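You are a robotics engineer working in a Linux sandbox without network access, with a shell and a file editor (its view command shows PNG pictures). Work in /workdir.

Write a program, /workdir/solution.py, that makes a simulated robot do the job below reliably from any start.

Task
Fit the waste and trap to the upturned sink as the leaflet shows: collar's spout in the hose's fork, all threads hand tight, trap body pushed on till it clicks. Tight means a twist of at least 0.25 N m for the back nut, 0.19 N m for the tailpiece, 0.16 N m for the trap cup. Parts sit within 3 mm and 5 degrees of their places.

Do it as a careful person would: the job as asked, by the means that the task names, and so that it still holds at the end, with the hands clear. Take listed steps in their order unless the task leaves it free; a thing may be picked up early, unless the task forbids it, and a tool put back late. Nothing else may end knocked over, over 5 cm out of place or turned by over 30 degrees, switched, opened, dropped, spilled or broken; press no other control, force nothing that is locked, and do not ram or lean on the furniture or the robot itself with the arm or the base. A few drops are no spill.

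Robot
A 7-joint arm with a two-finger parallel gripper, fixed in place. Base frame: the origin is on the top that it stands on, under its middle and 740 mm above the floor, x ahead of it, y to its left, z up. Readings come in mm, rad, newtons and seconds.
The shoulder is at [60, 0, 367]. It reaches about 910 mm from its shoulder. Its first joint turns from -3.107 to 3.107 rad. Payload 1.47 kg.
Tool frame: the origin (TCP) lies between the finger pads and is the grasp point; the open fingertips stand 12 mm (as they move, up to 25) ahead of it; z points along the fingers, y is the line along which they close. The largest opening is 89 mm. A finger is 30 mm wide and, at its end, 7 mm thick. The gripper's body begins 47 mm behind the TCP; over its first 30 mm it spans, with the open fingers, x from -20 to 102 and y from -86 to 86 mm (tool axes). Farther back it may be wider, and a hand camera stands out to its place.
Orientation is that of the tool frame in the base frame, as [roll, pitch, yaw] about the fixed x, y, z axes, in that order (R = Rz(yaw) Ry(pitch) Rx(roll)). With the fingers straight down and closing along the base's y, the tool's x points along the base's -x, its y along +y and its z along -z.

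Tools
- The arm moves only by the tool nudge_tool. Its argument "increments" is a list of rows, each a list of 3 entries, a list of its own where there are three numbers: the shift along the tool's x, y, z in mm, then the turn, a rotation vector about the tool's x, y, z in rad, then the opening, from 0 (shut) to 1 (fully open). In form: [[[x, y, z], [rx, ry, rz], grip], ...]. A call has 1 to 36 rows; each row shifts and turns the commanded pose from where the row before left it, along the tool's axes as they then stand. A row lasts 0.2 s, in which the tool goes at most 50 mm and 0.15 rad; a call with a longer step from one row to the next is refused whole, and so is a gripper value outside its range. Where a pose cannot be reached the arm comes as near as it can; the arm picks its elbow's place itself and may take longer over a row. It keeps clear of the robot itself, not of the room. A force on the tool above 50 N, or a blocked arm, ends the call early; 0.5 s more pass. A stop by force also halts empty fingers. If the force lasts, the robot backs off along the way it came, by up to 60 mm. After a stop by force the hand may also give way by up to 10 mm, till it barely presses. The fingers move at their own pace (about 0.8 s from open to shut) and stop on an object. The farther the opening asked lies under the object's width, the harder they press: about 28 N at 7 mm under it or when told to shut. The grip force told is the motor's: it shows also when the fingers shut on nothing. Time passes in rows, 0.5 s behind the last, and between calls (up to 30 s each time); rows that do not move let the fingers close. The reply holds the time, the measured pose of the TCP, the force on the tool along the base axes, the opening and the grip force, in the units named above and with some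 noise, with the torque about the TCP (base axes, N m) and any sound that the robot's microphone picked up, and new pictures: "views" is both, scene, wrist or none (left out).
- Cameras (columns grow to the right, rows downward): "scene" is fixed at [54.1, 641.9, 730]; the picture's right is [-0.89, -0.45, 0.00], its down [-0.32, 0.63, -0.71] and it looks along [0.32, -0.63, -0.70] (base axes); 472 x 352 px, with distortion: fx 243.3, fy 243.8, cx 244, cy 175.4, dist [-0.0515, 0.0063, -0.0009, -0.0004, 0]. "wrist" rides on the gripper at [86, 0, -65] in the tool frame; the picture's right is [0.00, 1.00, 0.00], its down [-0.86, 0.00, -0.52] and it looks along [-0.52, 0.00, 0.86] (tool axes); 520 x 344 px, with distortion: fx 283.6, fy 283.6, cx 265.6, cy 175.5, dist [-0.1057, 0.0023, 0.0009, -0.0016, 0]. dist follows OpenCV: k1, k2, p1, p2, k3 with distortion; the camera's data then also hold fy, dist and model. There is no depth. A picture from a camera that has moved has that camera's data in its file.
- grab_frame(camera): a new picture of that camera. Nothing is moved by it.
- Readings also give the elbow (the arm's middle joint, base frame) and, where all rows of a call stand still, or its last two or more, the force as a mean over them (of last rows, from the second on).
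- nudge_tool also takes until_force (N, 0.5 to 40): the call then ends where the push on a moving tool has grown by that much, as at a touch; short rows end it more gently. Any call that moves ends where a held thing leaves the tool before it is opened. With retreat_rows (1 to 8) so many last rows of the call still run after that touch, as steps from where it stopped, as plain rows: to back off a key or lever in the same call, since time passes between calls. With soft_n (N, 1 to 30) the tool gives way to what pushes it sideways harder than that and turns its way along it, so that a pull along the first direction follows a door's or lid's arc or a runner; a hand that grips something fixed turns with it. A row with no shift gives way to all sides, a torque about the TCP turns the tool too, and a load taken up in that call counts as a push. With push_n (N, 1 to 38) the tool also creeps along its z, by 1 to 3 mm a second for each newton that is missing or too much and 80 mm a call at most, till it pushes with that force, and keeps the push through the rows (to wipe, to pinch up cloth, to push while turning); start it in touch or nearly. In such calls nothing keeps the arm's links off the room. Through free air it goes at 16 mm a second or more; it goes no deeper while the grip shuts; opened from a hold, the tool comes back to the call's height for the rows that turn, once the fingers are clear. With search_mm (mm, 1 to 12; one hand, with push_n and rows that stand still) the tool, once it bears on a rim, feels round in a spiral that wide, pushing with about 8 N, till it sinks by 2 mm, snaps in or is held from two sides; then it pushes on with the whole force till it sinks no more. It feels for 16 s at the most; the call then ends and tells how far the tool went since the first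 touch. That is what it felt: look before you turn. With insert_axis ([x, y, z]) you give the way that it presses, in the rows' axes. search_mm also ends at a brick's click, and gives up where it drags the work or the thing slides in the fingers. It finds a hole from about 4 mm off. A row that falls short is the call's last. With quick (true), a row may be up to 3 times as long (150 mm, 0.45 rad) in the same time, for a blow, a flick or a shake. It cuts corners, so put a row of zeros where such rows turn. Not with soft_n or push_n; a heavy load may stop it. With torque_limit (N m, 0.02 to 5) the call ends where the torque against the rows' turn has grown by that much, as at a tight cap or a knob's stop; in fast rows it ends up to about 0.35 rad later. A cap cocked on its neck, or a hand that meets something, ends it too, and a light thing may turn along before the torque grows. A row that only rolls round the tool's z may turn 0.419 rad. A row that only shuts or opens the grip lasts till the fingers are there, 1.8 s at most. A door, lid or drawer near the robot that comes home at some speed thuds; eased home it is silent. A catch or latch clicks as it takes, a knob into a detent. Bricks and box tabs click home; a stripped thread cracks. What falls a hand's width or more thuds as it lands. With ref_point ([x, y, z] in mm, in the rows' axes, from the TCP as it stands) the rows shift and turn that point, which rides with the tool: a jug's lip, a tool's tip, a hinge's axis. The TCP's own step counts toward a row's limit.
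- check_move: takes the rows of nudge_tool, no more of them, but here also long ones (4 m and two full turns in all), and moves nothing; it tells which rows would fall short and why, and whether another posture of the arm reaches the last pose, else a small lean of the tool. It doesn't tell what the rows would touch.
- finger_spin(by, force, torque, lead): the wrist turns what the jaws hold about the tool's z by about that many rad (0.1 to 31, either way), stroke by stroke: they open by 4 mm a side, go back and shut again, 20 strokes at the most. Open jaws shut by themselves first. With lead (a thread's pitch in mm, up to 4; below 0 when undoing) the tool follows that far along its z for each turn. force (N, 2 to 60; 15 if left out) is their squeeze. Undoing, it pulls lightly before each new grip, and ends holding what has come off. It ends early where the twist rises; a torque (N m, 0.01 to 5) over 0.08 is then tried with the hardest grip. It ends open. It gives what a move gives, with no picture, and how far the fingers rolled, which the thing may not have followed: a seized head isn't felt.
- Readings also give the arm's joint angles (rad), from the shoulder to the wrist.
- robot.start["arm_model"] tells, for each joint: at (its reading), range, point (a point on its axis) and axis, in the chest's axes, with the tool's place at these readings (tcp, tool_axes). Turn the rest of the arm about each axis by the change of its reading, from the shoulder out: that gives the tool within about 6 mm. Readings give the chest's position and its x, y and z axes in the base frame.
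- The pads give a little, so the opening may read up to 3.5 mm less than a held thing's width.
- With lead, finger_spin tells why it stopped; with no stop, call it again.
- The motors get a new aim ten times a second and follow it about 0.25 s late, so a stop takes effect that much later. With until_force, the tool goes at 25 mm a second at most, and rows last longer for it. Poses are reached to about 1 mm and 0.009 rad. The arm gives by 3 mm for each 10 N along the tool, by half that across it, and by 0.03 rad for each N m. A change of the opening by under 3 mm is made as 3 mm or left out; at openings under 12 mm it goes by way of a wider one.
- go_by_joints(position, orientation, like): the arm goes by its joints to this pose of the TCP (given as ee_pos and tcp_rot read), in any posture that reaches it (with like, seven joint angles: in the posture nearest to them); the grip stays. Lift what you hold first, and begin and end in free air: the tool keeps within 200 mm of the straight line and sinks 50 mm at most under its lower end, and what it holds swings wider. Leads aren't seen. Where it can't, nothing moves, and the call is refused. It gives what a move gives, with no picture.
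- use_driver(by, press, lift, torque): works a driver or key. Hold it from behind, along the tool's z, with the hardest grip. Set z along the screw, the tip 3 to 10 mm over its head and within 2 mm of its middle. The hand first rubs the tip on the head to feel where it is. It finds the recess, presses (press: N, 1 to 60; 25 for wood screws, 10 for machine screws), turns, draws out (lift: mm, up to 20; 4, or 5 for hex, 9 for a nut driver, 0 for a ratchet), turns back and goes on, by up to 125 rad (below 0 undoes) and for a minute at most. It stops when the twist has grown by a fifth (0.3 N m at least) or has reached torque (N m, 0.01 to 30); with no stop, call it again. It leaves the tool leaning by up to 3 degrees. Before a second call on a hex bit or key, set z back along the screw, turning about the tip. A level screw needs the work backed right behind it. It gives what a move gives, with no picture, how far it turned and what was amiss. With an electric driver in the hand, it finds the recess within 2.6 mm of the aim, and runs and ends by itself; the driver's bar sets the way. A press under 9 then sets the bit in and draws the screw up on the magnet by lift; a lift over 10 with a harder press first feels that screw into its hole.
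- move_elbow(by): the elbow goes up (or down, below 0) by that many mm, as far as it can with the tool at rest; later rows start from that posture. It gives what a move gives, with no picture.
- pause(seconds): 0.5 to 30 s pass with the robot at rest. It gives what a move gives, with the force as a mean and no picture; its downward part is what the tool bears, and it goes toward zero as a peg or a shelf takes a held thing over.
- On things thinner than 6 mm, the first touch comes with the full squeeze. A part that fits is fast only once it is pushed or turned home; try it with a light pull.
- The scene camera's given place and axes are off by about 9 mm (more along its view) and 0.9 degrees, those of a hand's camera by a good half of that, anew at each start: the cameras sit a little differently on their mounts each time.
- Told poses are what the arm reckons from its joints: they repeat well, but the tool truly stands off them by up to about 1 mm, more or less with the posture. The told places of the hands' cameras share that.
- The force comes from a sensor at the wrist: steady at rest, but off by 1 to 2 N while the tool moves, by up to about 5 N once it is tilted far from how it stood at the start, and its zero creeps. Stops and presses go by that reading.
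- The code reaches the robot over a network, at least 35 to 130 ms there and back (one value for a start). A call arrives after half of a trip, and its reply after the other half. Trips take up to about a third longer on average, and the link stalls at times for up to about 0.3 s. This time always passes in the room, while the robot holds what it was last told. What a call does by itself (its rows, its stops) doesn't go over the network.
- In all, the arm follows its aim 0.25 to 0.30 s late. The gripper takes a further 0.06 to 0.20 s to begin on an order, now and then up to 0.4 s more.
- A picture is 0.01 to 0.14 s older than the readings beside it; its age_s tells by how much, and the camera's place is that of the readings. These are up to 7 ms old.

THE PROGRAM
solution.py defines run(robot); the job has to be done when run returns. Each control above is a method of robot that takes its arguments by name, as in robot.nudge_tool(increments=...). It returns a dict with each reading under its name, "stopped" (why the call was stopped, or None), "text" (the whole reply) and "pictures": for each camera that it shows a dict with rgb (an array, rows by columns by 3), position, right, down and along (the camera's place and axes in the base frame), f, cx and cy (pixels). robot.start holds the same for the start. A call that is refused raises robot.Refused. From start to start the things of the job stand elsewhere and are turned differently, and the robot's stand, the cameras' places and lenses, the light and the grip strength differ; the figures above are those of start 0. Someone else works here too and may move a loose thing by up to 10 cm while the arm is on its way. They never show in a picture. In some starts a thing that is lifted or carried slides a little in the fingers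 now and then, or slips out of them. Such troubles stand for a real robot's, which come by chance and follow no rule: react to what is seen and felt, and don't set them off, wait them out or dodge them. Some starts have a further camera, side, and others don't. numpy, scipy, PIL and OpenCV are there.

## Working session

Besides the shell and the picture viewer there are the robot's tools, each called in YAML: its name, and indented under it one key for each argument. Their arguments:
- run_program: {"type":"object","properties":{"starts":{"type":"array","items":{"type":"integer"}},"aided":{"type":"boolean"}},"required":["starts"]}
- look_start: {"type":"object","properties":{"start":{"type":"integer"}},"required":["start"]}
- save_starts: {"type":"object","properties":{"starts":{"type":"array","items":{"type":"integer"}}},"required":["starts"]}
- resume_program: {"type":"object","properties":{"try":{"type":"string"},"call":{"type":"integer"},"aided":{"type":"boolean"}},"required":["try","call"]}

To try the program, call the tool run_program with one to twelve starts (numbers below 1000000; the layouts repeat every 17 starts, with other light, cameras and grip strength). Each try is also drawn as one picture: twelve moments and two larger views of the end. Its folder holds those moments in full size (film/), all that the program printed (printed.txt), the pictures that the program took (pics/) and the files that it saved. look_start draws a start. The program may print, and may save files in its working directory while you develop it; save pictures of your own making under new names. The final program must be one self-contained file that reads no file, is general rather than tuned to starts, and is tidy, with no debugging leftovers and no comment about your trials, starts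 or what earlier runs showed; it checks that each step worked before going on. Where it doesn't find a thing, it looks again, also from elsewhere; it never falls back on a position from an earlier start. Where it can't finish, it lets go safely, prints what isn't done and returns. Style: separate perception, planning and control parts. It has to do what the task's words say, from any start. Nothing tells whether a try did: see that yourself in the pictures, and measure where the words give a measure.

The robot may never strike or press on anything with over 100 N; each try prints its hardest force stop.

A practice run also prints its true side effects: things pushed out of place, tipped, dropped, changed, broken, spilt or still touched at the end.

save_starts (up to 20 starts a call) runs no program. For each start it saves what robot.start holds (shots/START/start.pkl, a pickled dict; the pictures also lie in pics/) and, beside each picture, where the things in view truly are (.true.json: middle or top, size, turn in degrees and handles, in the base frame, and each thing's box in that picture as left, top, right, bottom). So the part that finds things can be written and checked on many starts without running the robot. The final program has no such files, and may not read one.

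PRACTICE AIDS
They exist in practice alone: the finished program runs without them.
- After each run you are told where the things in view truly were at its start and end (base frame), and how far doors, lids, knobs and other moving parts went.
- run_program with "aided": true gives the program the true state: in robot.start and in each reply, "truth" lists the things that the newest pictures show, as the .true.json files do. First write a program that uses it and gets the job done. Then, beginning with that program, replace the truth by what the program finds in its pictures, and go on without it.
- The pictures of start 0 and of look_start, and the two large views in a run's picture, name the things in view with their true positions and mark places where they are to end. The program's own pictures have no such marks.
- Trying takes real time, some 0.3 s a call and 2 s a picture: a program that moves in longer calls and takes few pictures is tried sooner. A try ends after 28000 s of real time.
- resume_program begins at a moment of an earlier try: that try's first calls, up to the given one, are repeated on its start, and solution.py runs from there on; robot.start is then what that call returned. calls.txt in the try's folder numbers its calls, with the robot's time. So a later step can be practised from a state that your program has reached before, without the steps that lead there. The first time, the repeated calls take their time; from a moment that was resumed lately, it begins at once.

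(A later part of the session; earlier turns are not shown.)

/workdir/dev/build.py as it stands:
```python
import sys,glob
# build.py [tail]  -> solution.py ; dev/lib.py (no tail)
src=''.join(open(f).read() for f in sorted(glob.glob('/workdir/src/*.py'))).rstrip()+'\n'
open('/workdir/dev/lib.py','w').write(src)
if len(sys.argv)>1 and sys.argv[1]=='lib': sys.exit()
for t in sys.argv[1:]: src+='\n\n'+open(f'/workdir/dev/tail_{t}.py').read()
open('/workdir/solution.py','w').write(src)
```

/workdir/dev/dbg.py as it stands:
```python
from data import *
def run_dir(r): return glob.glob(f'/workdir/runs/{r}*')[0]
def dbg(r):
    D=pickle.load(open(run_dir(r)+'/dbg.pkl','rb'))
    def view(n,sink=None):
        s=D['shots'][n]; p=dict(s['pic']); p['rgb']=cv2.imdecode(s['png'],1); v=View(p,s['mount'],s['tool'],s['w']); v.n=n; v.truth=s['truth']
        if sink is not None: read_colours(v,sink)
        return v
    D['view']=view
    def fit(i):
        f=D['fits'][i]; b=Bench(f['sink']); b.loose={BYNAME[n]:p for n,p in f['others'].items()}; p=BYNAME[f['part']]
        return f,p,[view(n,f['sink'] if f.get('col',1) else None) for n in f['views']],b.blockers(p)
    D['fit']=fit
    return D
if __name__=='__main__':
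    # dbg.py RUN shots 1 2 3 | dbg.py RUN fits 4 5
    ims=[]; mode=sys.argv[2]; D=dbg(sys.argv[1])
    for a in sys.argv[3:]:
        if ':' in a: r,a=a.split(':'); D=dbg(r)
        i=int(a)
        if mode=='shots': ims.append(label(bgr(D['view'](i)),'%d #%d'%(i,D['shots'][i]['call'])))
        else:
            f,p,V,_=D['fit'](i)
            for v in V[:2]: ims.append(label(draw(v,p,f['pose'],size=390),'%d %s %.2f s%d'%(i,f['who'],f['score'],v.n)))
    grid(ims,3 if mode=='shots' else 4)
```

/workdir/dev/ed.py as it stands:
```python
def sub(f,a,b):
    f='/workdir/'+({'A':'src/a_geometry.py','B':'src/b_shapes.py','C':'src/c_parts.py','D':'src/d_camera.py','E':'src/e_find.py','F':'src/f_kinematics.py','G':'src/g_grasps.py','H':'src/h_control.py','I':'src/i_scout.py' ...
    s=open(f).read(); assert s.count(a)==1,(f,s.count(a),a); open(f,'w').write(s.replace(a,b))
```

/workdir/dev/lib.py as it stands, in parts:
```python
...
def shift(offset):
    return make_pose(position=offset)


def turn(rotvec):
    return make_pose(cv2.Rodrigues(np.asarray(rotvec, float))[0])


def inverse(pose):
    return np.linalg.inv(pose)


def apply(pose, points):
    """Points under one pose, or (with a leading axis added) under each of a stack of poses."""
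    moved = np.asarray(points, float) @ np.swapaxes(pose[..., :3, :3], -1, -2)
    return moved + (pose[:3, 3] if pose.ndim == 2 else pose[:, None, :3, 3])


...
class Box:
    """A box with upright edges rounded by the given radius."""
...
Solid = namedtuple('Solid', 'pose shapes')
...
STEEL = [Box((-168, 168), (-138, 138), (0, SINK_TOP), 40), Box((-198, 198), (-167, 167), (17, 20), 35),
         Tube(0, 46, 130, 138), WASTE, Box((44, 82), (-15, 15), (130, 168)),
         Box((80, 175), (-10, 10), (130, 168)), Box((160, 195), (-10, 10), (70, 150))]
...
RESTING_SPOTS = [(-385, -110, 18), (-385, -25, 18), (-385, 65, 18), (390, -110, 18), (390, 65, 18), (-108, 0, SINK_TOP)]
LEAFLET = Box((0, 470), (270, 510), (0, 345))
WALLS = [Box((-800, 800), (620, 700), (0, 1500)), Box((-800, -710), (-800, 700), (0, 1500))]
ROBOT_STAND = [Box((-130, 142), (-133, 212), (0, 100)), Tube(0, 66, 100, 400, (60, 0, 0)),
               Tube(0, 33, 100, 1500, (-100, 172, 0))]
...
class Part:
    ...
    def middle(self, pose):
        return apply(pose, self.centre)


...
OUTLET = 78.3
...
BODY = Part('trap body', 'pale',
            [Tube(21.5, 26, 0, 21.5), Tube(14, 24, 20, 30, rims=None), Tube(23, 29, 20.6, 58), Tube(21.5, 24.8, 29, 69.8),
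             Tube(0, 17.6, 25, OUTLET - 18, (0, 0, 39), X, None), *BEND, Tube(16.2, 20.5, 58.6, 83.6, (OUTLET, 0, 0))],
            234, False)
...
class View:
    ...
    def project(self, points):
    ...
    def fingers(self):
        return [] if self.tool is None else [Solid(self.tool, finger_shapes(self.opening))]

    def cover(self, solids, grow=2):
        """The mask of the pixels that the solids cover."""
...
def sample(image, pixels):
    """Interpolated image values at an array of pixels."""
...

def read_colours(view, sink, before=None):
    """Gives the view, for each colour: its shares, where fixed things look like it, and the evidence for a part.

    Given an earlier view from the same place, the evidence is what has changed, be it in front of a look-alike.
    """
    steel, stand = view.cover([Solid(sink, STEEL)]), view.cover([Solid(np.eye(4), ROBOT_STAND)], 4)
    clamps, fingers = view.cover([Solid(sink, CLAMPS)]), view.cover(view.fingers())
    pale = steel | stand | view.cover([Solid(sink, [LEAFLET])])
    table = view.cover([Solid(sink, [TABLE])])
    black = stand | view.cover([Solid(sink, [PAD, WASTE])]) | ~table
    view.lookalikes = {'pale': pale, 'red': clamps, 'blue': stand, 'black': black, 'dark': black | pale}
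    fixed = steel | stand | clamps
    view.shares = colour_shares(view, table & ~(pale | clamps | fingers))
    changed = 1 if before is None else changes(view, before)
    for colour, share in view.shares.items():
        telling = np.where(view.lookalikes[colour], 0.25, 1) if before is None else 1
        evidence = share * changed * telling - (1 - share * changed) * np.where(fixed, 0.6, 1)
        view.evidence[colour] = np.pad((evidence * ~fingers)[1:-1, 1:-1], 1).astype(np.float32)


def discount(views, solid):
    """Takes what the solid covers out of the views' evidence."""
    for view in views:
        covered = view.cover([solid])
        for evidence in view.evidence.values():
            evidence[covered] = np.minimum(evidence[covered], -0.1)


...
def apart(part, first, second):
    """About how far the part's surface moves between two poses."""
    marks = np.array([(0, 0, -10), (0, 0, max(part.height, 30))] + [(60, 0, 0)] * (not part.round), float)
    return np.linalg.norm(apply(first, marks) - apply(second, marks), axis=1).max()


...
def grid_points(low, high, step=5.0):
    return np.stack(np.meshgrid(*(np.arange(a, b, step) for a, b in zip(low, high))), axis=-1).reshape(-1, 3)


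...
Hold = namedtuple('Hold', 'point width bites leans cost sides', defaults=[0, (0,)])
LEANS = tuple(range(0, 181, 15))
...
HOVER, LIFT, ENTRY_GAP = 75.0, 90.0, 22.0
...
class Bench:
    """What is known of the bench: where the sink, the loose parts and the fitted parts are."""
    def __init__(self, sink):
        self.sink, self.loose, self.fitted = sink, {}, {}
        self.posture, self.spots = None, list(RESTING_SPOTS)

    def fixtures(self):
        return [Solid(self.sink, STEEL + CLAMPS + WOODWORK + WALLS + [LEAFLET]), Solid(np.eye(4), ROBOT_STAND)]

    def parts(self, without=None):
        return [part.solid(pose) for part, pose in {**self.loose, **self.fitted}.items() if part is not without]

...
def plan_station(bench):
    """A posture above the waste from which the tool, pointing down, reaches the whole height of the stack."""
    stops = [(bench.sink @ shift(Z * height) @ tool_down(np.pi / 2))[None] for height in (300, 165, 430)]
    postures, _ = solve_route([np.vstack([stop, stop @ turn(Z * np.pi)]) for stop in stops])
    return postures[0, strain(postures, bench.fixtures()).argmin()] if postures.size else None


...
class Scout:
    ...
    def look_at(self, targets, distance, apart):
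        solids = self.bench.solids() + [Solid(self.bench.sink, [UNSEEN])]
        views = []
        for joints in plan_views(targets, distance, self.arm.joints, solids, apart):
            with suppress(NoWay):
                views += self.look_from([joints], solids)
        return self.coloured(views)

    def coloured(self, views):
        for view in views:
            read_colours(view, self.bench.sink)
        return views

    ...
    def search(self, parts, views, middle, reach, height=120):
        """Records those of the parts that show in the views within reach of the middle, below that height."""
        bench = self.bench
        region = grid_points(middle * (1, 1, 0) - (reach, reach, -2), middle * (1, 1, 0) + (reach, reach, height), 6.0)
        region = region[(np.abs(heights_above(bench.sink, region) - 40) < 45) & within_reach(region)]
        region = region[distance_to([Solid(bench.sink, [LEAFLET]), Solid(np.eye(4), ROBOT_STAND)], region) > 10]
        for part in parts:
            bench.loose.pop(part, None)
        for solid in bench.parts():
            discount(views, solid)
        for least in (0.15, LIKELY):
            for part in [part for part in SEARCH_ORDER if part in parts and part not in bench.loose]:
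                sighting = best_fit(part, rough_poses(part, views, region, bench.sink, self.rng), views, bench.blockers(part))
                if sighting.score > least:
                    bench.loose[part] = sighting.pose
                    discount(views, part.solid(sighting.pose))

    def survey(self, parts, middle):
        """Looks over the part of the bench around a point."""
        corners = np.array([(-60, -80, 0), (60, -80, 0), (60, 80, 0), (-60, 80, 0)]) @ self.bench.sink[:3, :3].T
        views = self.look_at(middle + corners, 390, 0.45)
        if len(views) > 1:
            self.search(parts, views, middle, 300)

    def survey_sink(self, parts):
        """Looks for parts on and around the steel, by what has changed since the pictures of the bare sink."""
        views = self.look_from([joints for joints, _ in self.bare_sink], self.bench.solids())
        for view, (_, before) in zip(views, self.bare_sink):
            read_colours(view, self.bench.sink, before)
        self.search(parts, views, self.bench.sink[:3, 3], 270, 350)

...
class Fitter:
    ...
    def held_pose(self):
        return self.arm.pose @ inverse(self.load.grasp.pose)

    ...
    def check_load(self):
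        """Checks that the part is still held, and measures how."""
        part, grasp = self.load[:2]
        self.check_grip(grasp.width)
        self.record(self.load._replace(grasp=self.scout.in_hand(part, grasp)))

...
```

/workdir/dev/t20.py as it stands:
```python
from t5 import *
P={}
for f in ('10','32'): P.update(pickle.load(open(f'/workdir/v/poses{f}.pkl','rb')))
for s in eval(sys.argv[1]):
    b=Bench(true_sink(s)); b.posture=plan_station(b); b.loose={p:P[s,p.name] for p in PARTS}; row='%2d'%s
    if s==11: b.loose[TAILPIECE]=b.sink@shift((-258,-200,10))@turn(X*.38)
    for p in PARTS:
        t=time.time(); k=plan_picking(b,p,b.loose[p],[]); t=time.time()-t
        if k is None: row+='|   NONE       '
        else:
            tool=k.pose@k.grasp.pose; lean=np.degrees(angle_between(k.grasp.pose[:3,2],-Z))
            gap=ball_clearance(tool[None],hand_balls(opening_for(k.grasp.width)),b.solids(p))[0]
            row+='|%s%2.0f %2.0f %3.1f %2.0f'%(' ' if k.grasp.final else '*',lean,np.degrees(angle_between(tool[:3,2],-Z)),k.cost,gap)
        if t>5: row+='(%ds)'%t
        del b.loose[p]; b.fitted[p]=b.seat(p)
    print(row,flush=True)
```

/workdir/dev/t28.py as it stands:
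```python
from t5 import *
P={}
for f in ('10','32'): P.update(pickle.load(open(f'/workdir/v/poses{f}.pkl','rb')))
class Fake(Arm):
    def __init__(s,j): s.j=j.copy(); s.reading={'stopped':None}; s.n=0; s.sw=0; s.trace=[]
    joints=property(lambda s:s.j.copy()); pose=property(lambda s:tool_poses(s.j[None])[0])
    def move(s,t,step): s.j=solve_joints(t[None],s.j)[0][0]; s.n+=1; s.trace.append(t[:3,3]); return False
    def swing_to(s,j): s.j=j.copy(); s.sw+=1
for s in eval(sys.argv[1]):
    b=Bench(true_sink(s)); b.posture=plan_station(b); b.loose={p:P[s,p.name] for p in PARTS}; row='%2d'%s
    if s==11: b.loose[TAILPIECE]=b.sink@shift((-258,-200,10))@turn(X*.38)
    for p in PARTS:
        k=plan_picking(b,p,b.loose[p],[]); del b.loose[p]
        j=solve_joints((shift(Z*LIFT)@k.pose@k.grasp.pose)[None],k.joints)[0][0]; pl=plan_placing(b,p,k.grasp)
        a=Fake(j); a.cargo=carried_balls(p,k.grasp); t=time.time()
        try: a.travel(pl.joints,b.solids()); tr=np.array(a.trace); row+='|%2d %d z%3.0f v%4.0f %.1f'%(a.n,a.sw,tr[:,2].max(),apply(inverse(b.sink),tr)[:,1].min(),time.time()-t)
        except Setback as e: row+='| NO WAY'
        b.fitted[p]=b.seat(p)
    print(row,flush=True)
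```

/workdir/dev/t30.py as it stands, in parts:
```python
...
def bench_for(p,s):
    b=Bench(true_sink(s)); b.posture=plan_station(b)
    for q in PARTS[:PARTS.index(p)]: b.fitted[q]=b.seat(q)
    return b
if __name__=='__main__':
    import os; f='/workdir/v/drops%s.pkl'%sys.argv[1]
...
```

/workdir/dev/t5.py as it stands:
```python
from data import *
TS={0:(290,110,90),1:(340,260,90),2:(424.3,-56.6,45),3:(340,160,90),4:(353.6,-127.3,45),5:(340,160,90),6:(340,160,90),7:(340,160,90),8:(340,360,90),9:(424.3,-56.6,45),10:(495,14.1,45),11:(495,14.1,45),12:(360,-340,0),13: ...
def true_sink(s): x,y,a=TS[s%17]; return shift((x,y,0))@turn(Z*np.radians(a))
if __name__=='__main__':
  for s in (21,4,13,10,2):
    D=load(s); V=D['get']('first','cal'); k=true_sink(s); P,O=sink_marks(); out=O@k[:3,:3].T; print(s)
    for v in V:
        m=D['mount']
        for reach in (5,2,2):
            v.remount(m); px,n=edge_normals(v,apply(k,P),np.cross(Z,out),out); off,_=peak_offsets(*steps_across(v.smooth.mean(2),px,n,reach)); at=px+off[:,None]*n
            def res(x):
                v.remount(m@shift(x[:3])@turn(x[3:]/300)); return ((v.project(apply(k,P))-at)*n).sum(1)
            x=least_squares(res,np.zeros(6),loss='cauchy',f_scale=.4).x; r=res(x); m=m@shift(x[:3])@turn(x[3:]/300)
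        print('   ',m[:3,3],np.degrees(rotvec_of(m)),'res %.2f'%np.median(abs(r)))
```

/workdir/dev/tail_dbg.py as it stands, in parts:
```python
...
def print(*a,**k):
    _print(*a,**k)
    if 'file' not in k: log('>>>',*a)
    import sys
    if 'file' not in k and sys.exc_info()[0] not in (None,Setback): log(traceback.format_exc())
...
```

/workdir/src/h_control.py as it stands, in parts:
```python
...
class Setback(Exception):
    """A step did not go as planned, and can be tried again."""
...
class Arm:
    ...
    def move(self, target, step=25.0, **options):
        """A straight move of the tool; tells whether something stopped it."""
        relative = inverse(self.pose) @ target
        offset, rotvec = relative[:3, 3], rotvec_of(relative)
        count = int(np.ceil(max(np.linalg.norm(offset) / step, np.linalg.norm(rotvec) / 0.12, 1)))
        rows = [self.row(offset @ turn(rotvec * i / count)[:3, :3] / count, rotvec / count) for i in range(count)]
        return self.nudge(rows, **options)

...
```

```bash
cd /workdir/dev && cat > e3.py <<'EOF'
from ed import sub
sub('B','''LEAFLET = Box((0, 470), (270, 510), (0, 345))
''','''# The leaflet leans back from its lower edge, somewhere in its zone. Its own frame lies in the sheet, on that edge.
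LEAFLET_ZONE = [Box((0, 680), (270, 520), (0, 290)), Box((200, 680), (200, 300), (0, 200))]
LEAFLET, LEAFLET_LEAN = Box((-222, 222), (-10, 140), (-40, 318)), np.radians(30)
''')
sub('E','''def read_colours(view, sink, before=None):''','''def read_colours(view, sink, leaflet, before=None):''')
sub('E','''view.cover([Solid(sink, [LEAFLET])])''','''view.cover([leaflet])''')
sub('E','''def discount(''','''def locate_leaflet(views, sink):
    """The leaflet as a solid, found by the lower edge and the sides of its pale sheet; None if it does not show."""
    along, up = np.linspace(-195, 195, 14)[:, None], np.linspace(15, 290, 8)[:, None]
    border = np.vstack([along * X, up * Z - 210 * X, up * Z + 210 * X])
    inward = np.repeat([Z, X, -X], [len(along), len(up), len(up)], axis=0)
    turned = np.array([turn(Z * yaw) @ turn(-X * LEAFLET_LEAN) for yaw in np.arange(-0.45, 0.46, 0.05)])
    poses = np.vstack([sink @ shift(foot) @ turned for foot in grid_points((150, 120, 0), (520, 380, 1), 12.0)])
    scores = np.zeros(len(poses))
    for view in views:
        clear = ~view.cover([Solid(sink, STEEL), Solid(np.eye(4), ROBOT_STAND)] + view.fingers())
        pale = np.pad(((view.shares['pale'] - 0.5) * clear)[1:-1, 1:-1], 1).astype(np.float32)
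        for depth, weight in ((10, 1), (40, 0.5), (-10, -1)):
            scores += weight * sample(pale, view.project(apply(poses, border + depth * inward))).sum(axis=1)
    return Solid(poses[scores.argmax()], [LEAFLET]) if scores.max() > 12 else None


def discount(''')
sub('G','''        self.posture, self.spots = None, list(RESTING_SPOTS)
''','''        self.posture, self.spots = None, list(RESTING_SPOTS)
        self.seen_leaflet = None

    @property
    def leaflet(self):
        return self.seen_leaflet or Solid(self.sink, LEAFLET_ZONE)
''')
sub('G','''WOODWORK + WALLS + [LEAFLET]), Solid(np.eye(4), ROBOT_STAND)]''','''WOODWORK + WALLS), Solid(np.eye(4), ROBOT_STAND), self.leaflet]''')
sub('I','''            read_colours(view, self.bench.sink)
''','''            read_colours(view, self.bench.sink, self.bench.leaflet)
''')
sub('I','''read_colours(view, self.bench.sink, before)''','''read_colours(view, self.bench.sink, self.bench.leaflet, before)''')
sub('I','''[Solid(bench.sink, [LEAFLET]), Solid(np.eye(4), ROBOT_STAND)], region) > 10]''','''[bench.leaflet, Solid(np.eye(4), ROBOT_STAND)], region) > 5]''')
EOF
python3 e3.py && python3 build.py lib && sed -i 's/read_colours(v,sink)/read_colours(v,sink,Bench(sink).leaflet)/' dbg.py && cat > t36.py <<'EOF'
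from dbg import *
import lib
for d in sorted(glob.glob('/workdir/runs/03[0-8]*/dbg.pkl')):
    r=d.split('/')[3]; D=dbg(r); sink=D['fits'][0]['sink']; T=[t for sh in D['shots'] for t in sh['truth'] or [] if t['name']=='leaflet']
    if not T: print(r,'no truth'); continue
    t=T[0]; P=shift(np.array(t['centre'])*(1,1,0))@turn(Z*np.radians(t['yaw']))@shift(-96.5*Y)
    V=[D['view'](n,sink) for n in D['fits'][0]['views']]; t0=time.time(); L=locate_leaflet(V,sink)
    print(r,L and ((inverse(P)@L.pose)[:2,3].round(),np.degrees(np.arctan2(*(inverse(P)@L.pose)[1::-1,0])).round()),'%.1fs'%(time.time()-t0),flush=True)
EOF
sed -i 's/^    return Solid(poses\[scores.argmax()\], \[LEAFLET\])/    print(round(scores.max()),end=" ")\n&/' lib.py; OMP_NUM_THREADS=1 python3 t36.py
```

```text
57 030_start10 (array([ 4., -4.]), np.float64(2.0)) 1.4s
59 030_start13 (array([-8.,  0.]), np.float64(0.0)) 1.6s
42 030_start15 (array([-8.,  5.]), np.float64(-0.0)) 1.2s
44 030_start4 (array([2., 3.]), np.float64(1.0)) 1.1s
55 031_start10 (array([-7.,  4.]), np.float64(-1.0)) 1.2s
60 031_start13 (array([-9.,  2.]), np.float64(1.0)) 1.5s
47 035_start0 (array([-4.,  0.]), np.float64(-1.0)) 1.1s
54 035_start3 (array([-3., -1.]), np.float64(-2.0)) 1.1s
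55 035_start5 (array([-13.,   1.]), np.float64(0.0)) 0.9s
52 035_start6 (array([7., 5.]), np.float64(2.0)) 1.0s
54 036_start19 (array([-3., -3.]), np.float64(-0.0)) 1.1s
66 036_start32 (array([-0., -1.]), np.float64(1.0)) 1.0s
50 037_start2 (array([-3., -4.]), np.float64(-1.0)) 1.2s
59 037_start7 (array([5., 0.]), np.float64(2.0)) 1.0s
67 037_start8 (array([-4.,  2.]), np.float64(2.0)) 1.0s
82 037_start9 (array([2., 3.]), np.float64(0.0)) 1.0s
52 038_start11 (array([1., 2.]), np.float64(2.0)) 1.0s
27 038_start12 (array([38., -5.]), np.float64(-0.0)) 1.0s
74 038_start13 (array([4., 4.]), np.float64(1.0)) 1.1s
52 038_start14 (array([ 1., -0.]), np.float64(1.0)) 1.2s
65 038_start15 (array([3., 7.]), np.float64(0.0)) 1.1s
66 038_start16 (array([-1.,  2.]), np.float64(-0.0)) 1.1s
```

```bash
cd /workdir/dev && cat > e4.py <<'EOF'
from ed import sub
sub('I','''    def survey(self, parts, middle):
        """Looks over the part of the bench around a point."""
        corners = np.array([(-60, -80, 0), (60, -80, 0), (60, 80, 0), (-60, 80, 0)]) @ self.bench.sink[:3, :3].T
        views = self.look_at(middle + corners, 390, 0.45)
        if len(views) > 1:
            self.search(parts, views, middle, 300)
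''','''    def survey(self, parts, middle):
        """Looks over the part of the bench around a point, and for the leaflet if it has not been seen yet."""
        bench = self.bench
        corners = np.array([(-60, -80, 0), (60, -80, 0), (60, 80, 0), (-60, 80, 0)]) @ bench.sink[:3, :3].T
        views = self.look_at(middle + corners, 390, 0.45)
        if bench.seen_leaflet is None:
            bench.seen_leaflet = locate_leaflet(views + self.coloured([view for _, view in self.bare_sink]), bench.sink)
        if len(views) > 1:
            self.search(parts, self.coloured(views), middle, 300)
''')
sub('I','''        views = self.look_at([part.middle(pose)] * 2, 215, 0.7)
        if not views:
            return False
''','''        views = next(filter(None, (self.look_at([part.middle(pose)] * 2, distance, 0.7) for distance in (215, 270, 340))), [])
        if not views:
            return False
''')
sub('G','''Hold((0, 0, 75), 48.5, (10, 5), LEANS[3:9]),
           Hold((OUTLET, 0, 75), 40, (10, 5), LEANS[:9], 0.7), Hold((0, 0, 3), 51, (10, 5), LEANS[5:10], 3)],''','''Hold((0, 0, 75), 48.5, (10, 7), LEANS[3:9]),
           Hold((OUTLET, 0, 75), 40, (10, 7), LEANS[:9], 0.7), Hold((0, 0, 3), 51, (10, 7), LEANS[5:10], 3)],''')
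sub('G','''            cost = hold.cost + 0.7 * hold.bites.index(bite) + min(0.5 * abs(lean), 0.6) + 0.3 * (lean != 0) + 4 * (not final)
''','''            shallow = hold.bites.index(bite) * (2.0 if part is BODY else 0.7)
            cost = hold.cost + shallow + min(0.5 * abs(lean), 0.6) + 0.3 * (lean != 0) + 4 * (not final)
''')
sub('J','''        arm.move(shift(Z * (LIFT - 25)) @ arm.pose, 15)
        self.check_load()
''','''        arm.move(shift(Z * (LIFT - 25)) @ arm.pose, 15)
        self.check_load()
        if len(tried) < 4 and apart(part, self.held_pose(), arm.pose @ inverse(grasp.pose)) > 12:
            raise Setback('it has slid in the fingers')
''')
EOF
python3 e4.py && python3 build.py dbg && export OMP_NUM_THREADS=1; sed -i "s/V=\[D\['view'\](n,sink) for n in D\['fits'\]\[0\]\['views'\]\]/V=[D['view'](n,sink) for n in range(8,15)]/; s/03\[0-8\]/03[78]/" t36.py; python3 t36.py;  (python3 t20.py "range(9)" > ../v/o1.txt &  python3 t20.py "range(9,17)" > ../v/o2.txt; wait); cat ../v/o1.txt ../v/o2.txt
```

```text
037_start2 (array([1., 7.]), np.float64(-1.0)) 1.7s
037_start7 (array([-7.,  1.]), np.float64(-1.0)) 1.6s
037_start8 (array([-4.,  2.]), np.float64(2.0)) 1.3s
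037_start9 (array([2., 3.]), np.float64(0.0)) 1.6s
038_start11 (array([1., 2.]), np.float64(-1.0)) 1.7s
038_start12 (array([1., 4.]), np.float64(-0.0)) 1.6s
038_start13 (array([-8.,  2.]), np.float64(-2.0)) 1.6s
038_start14 (array([ 1., -0.]), np.float64(1.0)) 1.7s
038_start15 (array([-9.,  7.]), np.float64(-3.0)) 1.4s
038_start16 (array([-1.,  2.]), np.float64(-0.0)) 1.8s
 0|  0  1 1.0  7|  0  1 0.6  6|  0  3 0.7  7|  0  2 1.8  6|  0  1 0.4 37|*45  4 4.9 42|  0  1 0.2 53|  0  1 0.1 21
 1|  0 11 1.0  7|  0  0 0.2  6|  0  2 0.3  8|*15 18 5.7  2|  0  0 0.0 19|  0  0 0.0 28|  0  1 0.1 52|  0  1 0.0 18
 2|  0  2 0.8  6|  0  0 0.1  7|  0  2 0.3  7|  0  2 1.3  7|  0  1 0.3 37|*90  4 5.6  8|  0  1 0.1 13|*30 14 5.7  8
 3|  0 10 1.0  6|  0  0 0.1  7|  0 13 1.2  3|  0  3 0.8  6|  0 22 0.1 35|*60 31 5.2 11(6s)|  0  0 0.1 34|  0  0 0.0 20
 4|  0 11 1.7  3|  0  1 0.5  6|  0  2 0.5  8|  0  3 1.0  5|  0  1 0.2 37|*105 29 7.8 10| 60 12 2.0 12|  0  0 0.2 13
 5|  0  0 0.9  8|  0  1 0.1  7|  0 13 1.1  3|  0  3 0.8  6|  0  0 0.0 38|*75 16 5.3 14|  0  1 0.1 16|  0  2 0.0 18
 6|  0 11 1.3  4|  0 14 0.1  9|  0  3 0.4  7|  0  3 0.7  4|*45 26 6.1 17|*75 18 5.4 13|  0  0 0.3 15|  0  1 0.0 20
 7|  0  1 1.0  6|  0  0 0.3  6|  0  1 0.4  8|  0  2 1.1  5|  0 26 0.1 35|  0  0 0.0 34| 90  5 3.1  7|  0  1 0.0 20
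 8|  0 11 2.4  3|  0  1 1.6  2|  0  1 0.3  7|  0  3 1.5  6|  0  0 1.2 37|*60 37 6.0  9| 30 30 1.3 37|*30 12 5.7 16
 9|  0  0 0.8  7|  0  0 0.4  5|  0  3 0.5  6|  0  2 0.3  6|  0  0 0.0 30|  0  0 0.0 26|  0  0 0.3 10|  0  2 0.0 19
10|  0  1 0.8  7|  0  0 0.1  7|  0  2 1.3  3|  0  3 1.3  6|*30 30 5.7 33|*90  4 11.9 17|  0  1 0.1 22|*30 31 5.7 16
11|  0  0 0.9  7|  0  1 0.4  5|  0 18 0.9  4|  0  3 1.2  4|  0 22 0.1 38|  0  1 0.0 14| 15 15 0.8 50|  0  2 0.0  8
12|  0  1 0.8  6|  0  1 0.2  6|  0  1 0.3  8|  0  3 0.8  5|  0  1 0.0 21|*90  8 7.0  1| 30 30 1.5 23|*15 15 5.7 18(5s)
13|  0  0 2.3  2|  0  1 0.5  5|  0  1 0.3  8|  0  3 0.6  4|*90 12 7.2  5(5s)|*75 26 5.5  6| 15 15 0.8  7|  0  1 0.0 12
14|  0 12 1.8  3|  0  1 0.3  6| 15  6 2.1  1|*15 17 6.1  2|*45 45 6.1 22|*90  6 5.6 13| 15 16 0.8 11|*15 14 7.1  3
15|  0  2 0.8  7|  0  0 0.3  6|  0 11 1.9  0|*45 19 5.5  9|  0  1 0.0 38|*90 24 5.6  7| 30 40 2.9  1|*15  4 5.5 14(5s)
16|  0  1 2.4  1|  0  2 0.8  3|  0 10 1.2  3|  0  3 0.1  7|  0  1 0.0 20|*75 14 6.0  8|  0  1 0.1 36|  0  1 0.0 20
```

```bash
cd /workdir/dev && python3 - <<'EOF'
s=open('t5.py').read()
s=s.replace("if __name__","""LF={0:(325,375,4),1:(340,350,0),2:(252,411,18),3:(322,311,7),4:(297,344,11),5:(436,261,-14),6:(288,354,7),7:(310,410,1),8:(375,314,-4),9:(356,300,-3),10:(298,356,-7),11:(327,310,1),12:(227,418,-6),13:(449,250,-9),14:(244,336,14),15:(338,367,0),16:(300,358,-11)}
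def true_bench(s):
    b=Bench(true_sink(s)); u,v,a=LF[s%17]; b.seen_leaflet=Solid(b.sink@shift((u,v,0))@turn(Z*np.radians(a))@shift(-96.5*Y)@turn(-X*LEAFLET_LEAN),[LEAFLET]); b.posture=plan_station(b); return b
if __name__""",1)
open('t5.py','w').write(s)
for f in ('t20.py','t30.py','t28.py'):
    s=open(f).read(); s=s.replace('Bench(true_sink(s)); b.posture=plan_station(b)','true_bench(s)'); open(f,'w').write(s)
EOF
python3 build.py dbg drop
```

```text
(no output)
```

run_program:
  starts: [12,19,3,13]
  aided: true

```text
start 12: the program ran to its end; ended at 1051 s after 548 calls; force stops 0; side effects: sk tail on the floor; picture: runs/039_start12/film.png
truly, at the start (base frame, mm): waste seal middle [60.0, -365.0, 30.0], turned 0.0 degrees; overflow collar middle [-37.0, -433.0, 29.0], turned 8.0 degrees; fibre washer middle [60.0, -455.0, 28.0], turned 0.0 degrees; dip tube middle [729.0, -459.0, 54.0], turned 61.0 degrees; back nut middle [-5.0, -280.0, 25.0], turned -43.0 degrees; tailpiece middle [-115.0, -295.0, 33.0], turned -31.0 degrees; trap body middle [714.0, -298.0, 43.0], turned 19.0 degrees; trap cup middle [658.0, -449.0, 44.0], turned -103.0 degrees
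truly, at the end (base frame, mm): waste seal middle [359.0, -340.0, 142.0], turned -55.0 degrees; overflow collar middle [374.0, -340.0, 157.0], turned -2.0 degrees; fibre washer middle [361.0, -340.0, 170.0], turned -79.0 degrees; dip tube middle [729.0, -459.0, 54.0], turned 61.0 degrees; back nut middle [360.0, -340.0, 179.0], turned 49.0 degrees; trap body middle [714.0, -298.0, 43.0], turned 19.0 degrees; trap cup middle [658.0, -449.0, 44.0], turned -103.0 degrees
waste seal: let go for a test
waste seal: fitted
overflow collar: let go for a test
overflow collar: fitted
fibre washer: let go for a test
fibre washer: fitted
back nut: let go for a test
back nut: fitted
tailpiece: let go for a test
tailpiece: it is nowhere to be seen
not done: tailpiece, trap body, dip tube, trap cup
calls 548 pics 135 clock 1051 real 514

start 19: the program ran to its end; ended at 2384 s after 1184 calls; force stops 6, the hardest at 74 N; side effects: none; picture: runs/039_start19/film.png
truly, at the start (base frame, mm): waste seal middle [230.0, -286.0, 30.0], turned 45.0 degrees; overflow collar middle [192.0, -379.0, 29.0], turned -73.0 degrees; fibre washer middle [294.0, -350.0, 28.0], turned 45.0 degrees; dip tube middle [514.0, 193.0, 36.0], turned 168.0 degrees; back nut middle [162.0, -198.0, 25.0], turned 117.0 degrees; tailpiece middle [125.0, -294.0, 51.0], turned 47.0 degrees; trap body middle [719.0, -4.0, 35.0], turned -34.0 degrees; trap cup middle [572.0, 302.0, 34.0], turned 72.0 degrees
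truly, at the end (base frame, mm): waste seal middle [423.0, -57.0, 142.0], turned 43.0 degrees; overflow collar middle [435.0, -46.0, 157.0], turned 44.0 degrees; fibre washer middle [425.0, -56.0, 170.0], turned -113.0 degrees; dip tube middle [424.0, -56.0, 294.0], turned -105.0 degrees; back nut middle [424.0, -56.0, 179.0], turned 48.0 degrees; tailpiece middle [424.0, -56.0, 221.0], turned -61.0 degrees; trap body middle [434.0, -23.0, 276.0], turned 74.0 degrees; trap cup middle [518.0, -59.0, 158.0], turned -34.0 degrees
waste seal: let go for a test
waste seal: fitted
overflow collar: let go for a test
overflow collar: fitted
fibre washer: let go for a test
fibre washer: fitted
back nut: let go for a test
back nut: fitted
tailpiece: let go for a test
tailpiece: fitted
trap body: let go for a test
trap body: fitted
dip tube: let go for a test
dip tube: fitted
trap cup: let go for a test
trap cup: the tool did not get where it was sent (None)
trap cup: the tool did not get where it was sent (None)
trap cup: the tool did not get where it was sent (None)
trap cup: the tool did not get where it was sent (None)
trap cup: the tool did not get where it was sent (None)
trap cup: the fingers hold 43 mm, not 58
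trap cup: the arm was stopped on its way (the force on the tool passed its limit at 56 N (the readings are from after the stop); the commanded pose is now the measured one)
trap cup: the arm was stopped on its way (the force on the tool passed its limit at 63 N (the readings are from after the stop); the commanded pose is now the measured one)
trap cup: the arm was stopped on its way (the force on the tool passed its limit at 66 N (the readings are from after the stop); the commanded pose is now the measured one)
trap cup: the arm was stopped on its way (the force on the tool passed its limit at 55 N (the readings are from after the stop); the commanded pose is now the measured one)
trap cup: the arm was stopped on its way (the force on the tool passed its limit at 74 N (the readings are from after the stop); the commanded pose is now the measured one)
trap cup: the arm was stopped on its way (the force on the tool passed its limit at 63 N (the readings are from after the stop); the commanded pose is now the measured one)
not done: trap cup
calls 1184 pics 220 clock 2384 real 1188

start 3: the program ran to its end; ended at 1508 s after 811 calls; force stops 0; side effects: sk tail on the floor; picture: runs/039_start3/film.png
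truly, at the start (base frame, mm): waste seal middle [366.0, -178.0, 27.0], turned 88.0 degrees; overflow collar middle [419.0, -331.0, 11.0], turned -110.0 degrees; fibre washer middle [443.0, -181.0, 25.0], turned 91.0 degrees; dip tube middle [403.0, 541.0, 54.0], turned -176.0 degrees; back nut middle [267.0, -162.0, 25.0], turned 28.0 degrees; tailpiece middle [272.0, -317.0, 41.0], turned -42.0 degrees; trap body middle [453.0, 422.0, 42.0], turned -80.0 degrees; trap cup middle [298.0, 509.0, 44.0], turned 170.0 degrees
truly, at the end (base frame, mm): waste seal middle [340.0, 161.0, 142.0], turned 99.0 degrees; overflow collar middle [340.0, 174.0, 157.0], turned 88.0 degrees; fibre washer middle [340.0, 161.0, 170.0], turned 149.0 degrees; dip tube middle [403.0, 541.0, 54.0], turned -176.0 degrees; back nut middle [340.0, 160.0, 179.0], turned 101.0 degrees; trap body middle [453.0, 422.0, 42.0], turned -80.0 degrees; trap cup middle [298.0, 509.0, 44.0], turned 170.0 degrees
waste seal: the arm was stopped on its way (stopped in row 7: the held thing left the tool; the commanded pose is now the measured one)
waste seal: it does not come free
waste seal: the arm was stopped on its way (stopped in row 4: the held thing left the tool; the commanded pose is now the measured one)
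waste seal: fitted
overflow collar: let go for a test
overflow collar: fitted
fibre washer: let go for a test
fibre washer: the fingers hold 4 mm, not 12
fibre washer: the arm was stopped on its way (stopped in row 7: the held thing left the tool; the commanded pose is now the measured one)
fibre washer: fitted
back nut: let go for a test
back nut: fitted
tailpiece: let go for a test
tailpiece: it is nowhere to be seen
not done: tailpiece, trap body, dip tube, trap cup
calls 811 pics 213 clock 1508 real 738

start 13: the program ran to its end; ended at 722 s after 391 calls; force stops 0; side effects: none; picture: runs/039_start13/film.png
truly, at the start (base frame, mm): waste seal middle [276.0, -133.0, 22.0], turned 79.0 degrees; overflow collar middle [482.0, -276.0, 11.0], turned -58.0 degrees; fibre washer middle [455.0, -90.0, 28.0], turned 90.0 degrees; dip tube middle [311.0, 429.0, 36.0], turned 139.0 degrees; back nut middle [383.0, -268.0, 7.0], turned -48.0 degrees; tailpiece middle [203.0, -303.0, 24.0], turned 160.0 degrees; trap body middle [406.0, 637.0, 43.0], turned 15.0 degrees; trap cup middle [434.0, 522.0, 44.0], turned 41.0 degrees
truly, at the end (base frame, mm): waste seal middle [341.0, 210.0, 142.0], turned -125.0 degrees; overflow collar middle [340.0, 222.0, 157.0], turned 90.0 degrees; fibre washer middle [340.0, 209.0, 170.0], turned 149.0 degrees; dip tube middle [311.0, 429.0, 36.0], turned 139.0 degrees; back nut middle [379.0, -22.0, 28.0], turned -41.0 degrees; tailpiece middle [203.0, -303.0, 24.0], turned 160.0 degrees; trap body middle [406.0, 637.0, 43.0], turned 15.0 degrees; trap cup middle [434.0, 522.0, 44.0], turned 41.0 degrees
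waste seal: the arm was stopped on its way (stopped in row 3: the held thing left the tool; the commanded pose is now the measured one)
waste seal: fitted
overflow collar: let go for a test
overflow collar: fitted
fibre washer: let go for a test
fibre washer: fitted
back nut: let go for a test
back nut: the hand cannot get at it
back nut: the hand cannot get at it
back nut: the hand cannot get at it
back nut: the hand cannot get at it
back nut: the hand cannot get at it
back nut: the hand cannot get at it
back nut: the hand cannot get at it
back nut: the hand cannot get at it
back nut: the hand cannot get at it
back nut: the hand cannot get at it
back nut: the hand cannot get at it
back nut: the hand cannot get at it
back nut: the hand cannot get at it
not done: back nut, tailpiece, trap body, dip tube, trap cup
calls 391 pics 99 clock 722 real 340
```

```bash
cd /workdir && grep -v "  twist" runs/039_start3/log.txt | awk '/X/{} {print} /waste seal: fitted/{exit}' | tail -n +12 | cut -c1-185; echo; grep -v "  twist" runs/039_start13/log.txt | awk '{print} /waste seal: fitted/{exit}' | tail -n +12 | cut -c1-185
```

```text
  103   8:examine waste seal 0.36 err [ 0.5 -0.7  1.2] tilt 11.2/11 true [366.0, -178.0, 27.0] moved [ 0.5 -0.3  1.8] [ 0.9  0.1 -0. ]
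  103 PICK #50 waste seal final True w 11.5 gc 0.0 lean 0 tilt 11 cost 0.8 [-0.6  0.1  0.   2.6  0.3  0.6  2.2] 1.8s
  110   9:recheck waste seal 0.29 err [ 0.2 -0.6  0.9] tilt 11.2/11 true [366.0, -178.0, 27.0] moved [-0.2  0.2 -0.4] [0.  0.4 0.1]
  116    #56 nudge_tool {'until_force': 5} [ 364.1 -161.1   54.9] F [0.4, 0.2, 0.4] T [-0.04, 0.07, 0.02] w 27.3 
  119    #58 nudge_tool {'until_force': 12} [ 364.  -160.4   79.8] F [0.2, 0.2, 0.0] T [-0.04, 0.03, 0.0] w 10.8 
  121   10:in_hand waste seal 0.20 err [ 0.2 -0.4  0.1] tilt 9.9/10 true [366.0, -179.0, 118.0] moved [ 0.7 -0.1  0.5] [ 1.4 -0.7  0. ]
  121 PLACE #60 (None, array([ 0.5, -0.4,  0. ,  2.7, -0. ,  0.8, -0.3]), np.float64(0.6))
  128    #63 nudge_tool {} [361.  -23.3 240.6] F [-0.1, 0.2, -0.1] T [-0.04, 0.0, -0.01] w 0.0 heard: thud|stopped in row 7: the held thing left the tool; the commanded pose is now the 
  128 >>> waste seal: the arm was stopped on its way (stopped in row 7: the held thing left the tool; the commanded pose is now the measured one)
  132    #66 nudge_tool {'until_force': 12} [362.4 -26.4 270.7] F [0.2, 0.4, 0.0] T [-0.06, 0.04, 0.0] w 26.9 
  148   11:survey+ waste seal 0.24 err [-0.1 -1.1 -0.6] tilt 25.2/27 true [418.0, -82.0, 16.0] moved [ 0.1 -0.1  0.3] [-2.1 -0.3  0.2]
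  160   12:examine waste seal 0.35 err [ 0.2 -0.3  0.6] tilt 26.4/27 true [418.0, -82.0, 16.0] moved [0.2 0.8 1.2] [-1.2 -0.7  0.4]
  160 PICK #83 waste seal final False w 11.5 gc 6.1 lean 15 tilt 11 cost 8.3 [-0.2  0.1 -0.   2.6 -0.5  0.4  0.2] 1.0s
  166   13:recheck waste seal 0.30 err [-0.  -0.4  0.6] tilt 26.5/27 true [418.0, -82.0, 16.0] moved [-0.2 -0.1  0. ] [-0.   0.2 -0.1]
  171    #89 nudge_tool {'until_force': 5} [418.7 -98.2  51.2] F [-0.4, 0.5, 0.3] T [-0.07, -0.03, 0.01] w 26.9 
  174    #91 nudge_tool {'until_force': 12} [419.1 -98.7  67.6] F [0.0, 0.3, -0.1] T [-0.07, 0.02, -0.01] w 0.0 stopped in row 5: the held thing left the tool; the commanded pose is now
  174 >>> waste seal: it does not come free
  178    #94 nudge_tool {'until_force': 12} [419.4 -93.   97. ] F [-0.1, 0.6, 0.1] T [-0.09, 0.0, 0.0] w 26.9 
  195   14:survey+ waste seal 0.34 err [ 0.2 -0.9  0.5] tilt 24.6/26 true [418.0, -82.0, 16.0] moved [ 1.2 -0.4  0.8] [-0.2  0.6 -0.2]
  209   15:examine waste seal 0.36 err [ 0.1 -0.4  0.3] tilt 26.1/26 true [418.0, -82.0, 16.0] moved [-0.1  0.5 -0.3] [-1.5 -0.4  0.2]
  209 PICK #113 waste seal final False w 11.5 gc 6.1 lean 15 tilt 21 cost 9.1 [-0.   0.3 -0.   2.3 -0.4  0.8 -0.6] 1.1s
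  214   16:recheck waste seal 0.25 err [ 0.3 -0.2  0.3] tilt 26.4/26 true [418.0, -82.0, 16.0] moved [0.2 0.2 0. ] [-0.3  0.3 -0.2]
  220    #119 nudge_tool {'until_force': 5} [442.9 -86.9  46.5] F [0.2, 0.7, 0.7] T [-0.05, 0.05, 0.01] w 26.9 stopped in row 16: TOUCH
  223    #121 nudge_tool {'until_force': 12} [442.  -87.2  71. ] F [0.4, 0.6, -0.1] T [-0.09, 0.07, -0.01] w 9.4 
  226   17:in_hand waste seal 0.23 err [ 1.  -0.3 -0. ] tilt 27.9/28 true [417.0, -83.0, 106.0] moved [-0.6  0.3  1.5] [-1.8 -0.4  0. ]
  226 PLACE #123 ((-108, 0, 133.0), array([-0. , -0.2, -0. ,  2.6,  0.3,  0.9, -1. ]), np.float64(1.5))
  229    #125 nudge_tool {} [399.7 -25.8 212.7] F [0.2, 0.5, 0.3] T [-0.06, 0.05, 0.01] w 0.0 heard: thud|stopped in row 4: the held thing left the tool; the commanded pose is now the m
  229 >>> waste seal: the arm was stopped on its way (stopped in row 4: the held thing left the tool; the commanded pose is now the measured one)
  233    #128 nudge_tool {'until_force': 12} [407.  -24.7 241.8] F [0.8, 0.4, 0.1] T [-0.06, 0.12, 0.0] w 26.9 
  249   18:survey+ waste seal 0.29 err [ 0.  -0.4  0.3] tilt 28.8/29 true [291.0, -56.0, 17.0] moved [-0.3  0.7 -1.1] [1.  4.9 2.6]
  261   19:examine waste seal 0.34 err [ 0.4 -0.2  0.4] tilt 28.3/29 true [291.0, -56.0, 17.0] moved [0.3 0.2 0.1] [-0.5 -0.9 -0.5]
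  261 PICK #145 waste seal final True w 11.5 gc 0.0 lean 0 tilt 28 cost 2.0 [-0.6  0.  -0.   2.8  0.6  0.7 -0.6] 2.0s
  266   20:recheck waste seal 0.28 err [ 0.3 -0.2  0.7] tilt 28.8/29 true [291.0, -56.0, 17.0] moved [-0.1 -0.1  0.3] [0.6 0.3 0.2]
  272    #151 nudge_tool {'until_force': 5} [302.8 -49.7  47.2] F [0.6, 0.4, 0.5] T [-0.08, 0.07, 0.03] w 26.9 
  275    #153 nudge_tool {'until_force': 12} [303.  -49.9  71.3] F [0.8, 0.0, 0.4] T [-0.04, 0.1, 0.03] w 10.8 
  278   21:in_hand waste seal 0.20 err [ 0.5 -0.6  0.2] tilt 28.6/29 true [292.0, -56.0, 107.0] moved [ 1.   0.2 -0. ] [-0.8 -0.1 -0. ]
  278 PLACE #155 (None, array([ 0.6, -0.4, -0. ,  2.7,  0. ,  0.9,  0. ]), np.float64(0.7))
  290   22:in_hand waste seal 0.18 err [ 0.7 -0.   1.2] tilt 0.5/0 true [340.0, 160.0, 222.0] moved [-0.   0.  -0.1] [-0.3  0.5  0. ]
  294    #168 nudge_tool {'until_force': 4} [328.5 179.2 222.5] F [-0.5, 0.4, 0.8] T [-0.08, -0.01, -0.01] w 10.8 stopped in row 8: TOUCH
  297    #170 nudge_tool {'until_force': 12} [328.5 179.1 253.3] F [0.0, 0.8, -0.1] T [-0.12, -0.01, -0.01] w 26.9 
  307   23:inspect waste seal 0.26 err [ 0.1 -0.3  0.6] tilt 0.1/0 true [340.0, 161.0, 142.0] moved [-0.3  0.7  0.6] [ 0.1 -0.1 -0. ]
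  307 >>> waste seal: fitted

   96   8:survey+ waste seal 0.32 err [ 0.9 -0.3 -0.7] tilt 0.5/0 true [276.0, -133.0, 22.0] moved [0.8 0.2 0.8] [-0.3  0.3 -0. ]
  118   9:examine waste seal 0.35 err [0.9 0.2 0.1] tilt 0.3/0 true [276.0, -133.0, 22.0] moved [0.  0.5 0.8] [-0.3 -0.5  0. ]
  118 PICK #51 waste seal final True w 11.5 gc 0.0 lean 0 tilt 0 cost 2.3 [-0.5 -0.1 -0.   2.9  0.   0.3 -1.8] 1.3s
  126   10:recheck waste seal 0.39 err [ 0.7 -0.2  0.1] tilt 0.0/0 true [276.0, -133.0, 22.0] moved [-0.2 -0.4  0. ] [-0.2  0.2  0. ]
  132    #57 nudge_tool {'until_force': 5} [ 298.1 -141.4   44.9] F [0.2, 0.6, 0.1] T [-0.08, 0.04, 0.0] w 27.2 
  135    #59 nudge_tool {'until_force': 12} [ 297.5 -141.3   70.4] F [-0.2, 0.1, -0.2] T [0.0, -0.04, 0.0] w 10.8 
  138   11:in_hand waste seal 0.20 err [1.1 0.1 1. ] tilt 0.2/0 true [275.0, -133.0, 112.0] moved [-0.5  0.1 -0.1] [ 0.2  0.2 -0. ]
  138 PLACE #61 (None, array([ 0.6, -0.3,  0. ,  2.6, -0. ,  0.8,  0.1]), np.float64(0.7))
  142    #64 nudge_tool {} [306.3 -88.3 228.1] F [-0.2, 0.6, 0.0] T [-0.09, -0.03, 0.0] w 0.0 heard: thud|stopped in row 3: the held thing left the tool; the commanded pose is now the m
  142 >>> waste seal: the arm was stopped on its way (stopped in row 3: the held thing left the tool; the commanded pose is now the measured one)
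  147    #67 nudge_tool {'until_force': 12} [306.4 -88.  257.5] F [-0.1, 0.3, 0.0] T [-0.04, 0.0, -0.01] w 26.8 
  161   12:survey+ waste seal 0.27 err [ 1.1 -0.  -2.3] tilt 0.9/0 true [285.0, -93.0, 22.0] moved [-0.5 -0.5 -0.1] [ 0.9 -0.3 -0.1]
  172   13:examine waste seal 0.39 err [ 1.   0.6 -0.2] tilt 0.5/0 true [285.0, -93.0, 22.0] moved [-0.   0.6  2.1] [-0.7 -0.7  0. ]
  172 PICK #82 waste seal final True w 11.5 gc 0.0 lean 0 tilt 0 cost 2.4 [-0.4 -0.2 -0.   3.   0.   0.3  1.5] 1.4s
  178   14:recheck waste seal 0.30 err [ 0.9  0.2 -0.1] tilt 0.3/0 true [285.0, -93.0, 22.0] moved [-0.1 -0.4  0.1] [-0.1  0.2 -0. ]
  183    #87 nudge_tool {'until_force': 5} [ 307.9 -100.    45.1] F [-0.1, 0.3, 0.0] T [-0.04, -0.02, 0.0] w 26.8 
  186    #89 nudge_tool {'until_force': 12} [307.7 -99.9  70. ] F [-0.1, 0.8, -0.4] T [-0.13, -0.01, -0.01] w 11.2 
  189   15:in_hand waste seal 0.19 err [ 0.8 -1.   0.7] tilt 0.5/0 true [284.0, -93.0, 112.0] moved [ 1.  -0.1 -0.3] [-0.6  0.2  0. ]
  189 PLACE #91 (None, array([ 0.7, -0.3, -0. ,  2.6,  0. ,  0.8, -0.1]), np.float64(0.7))
  202   16:in_hand waste seal 0.20 err [-0.   1.   0.4] tilt 0.4/0 true [340.0, 210.0, 223.0] moved [ 0.2 -0.  -0.1] [ 0.3  0.3 -0. ]
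  206    #102 nudge_tool {'until_force': 4} [323.7 226.1 223. ] F [-0.9, 0.2, 1.2] T [-0.05, -0.06, 0.0] w 10.8 stopped in row 9: TOUCH
  209    #104 nudge_tool {'until_force': 12} [323.9 225.8 253.5] F [-0.5, 0.1, 0.1] T [-0.02, -0.07, 0.0] w 26.8 
  219   17:inspect waste seal 0.27 err [0.9 1.4 0.2] tilt 0.1/0 true [340.0, 209.0, 142.0] moved [ 0.7 -0.3  0.2] [0.1 0.1 0. ]
  219 >>> waste seal: fitted
```

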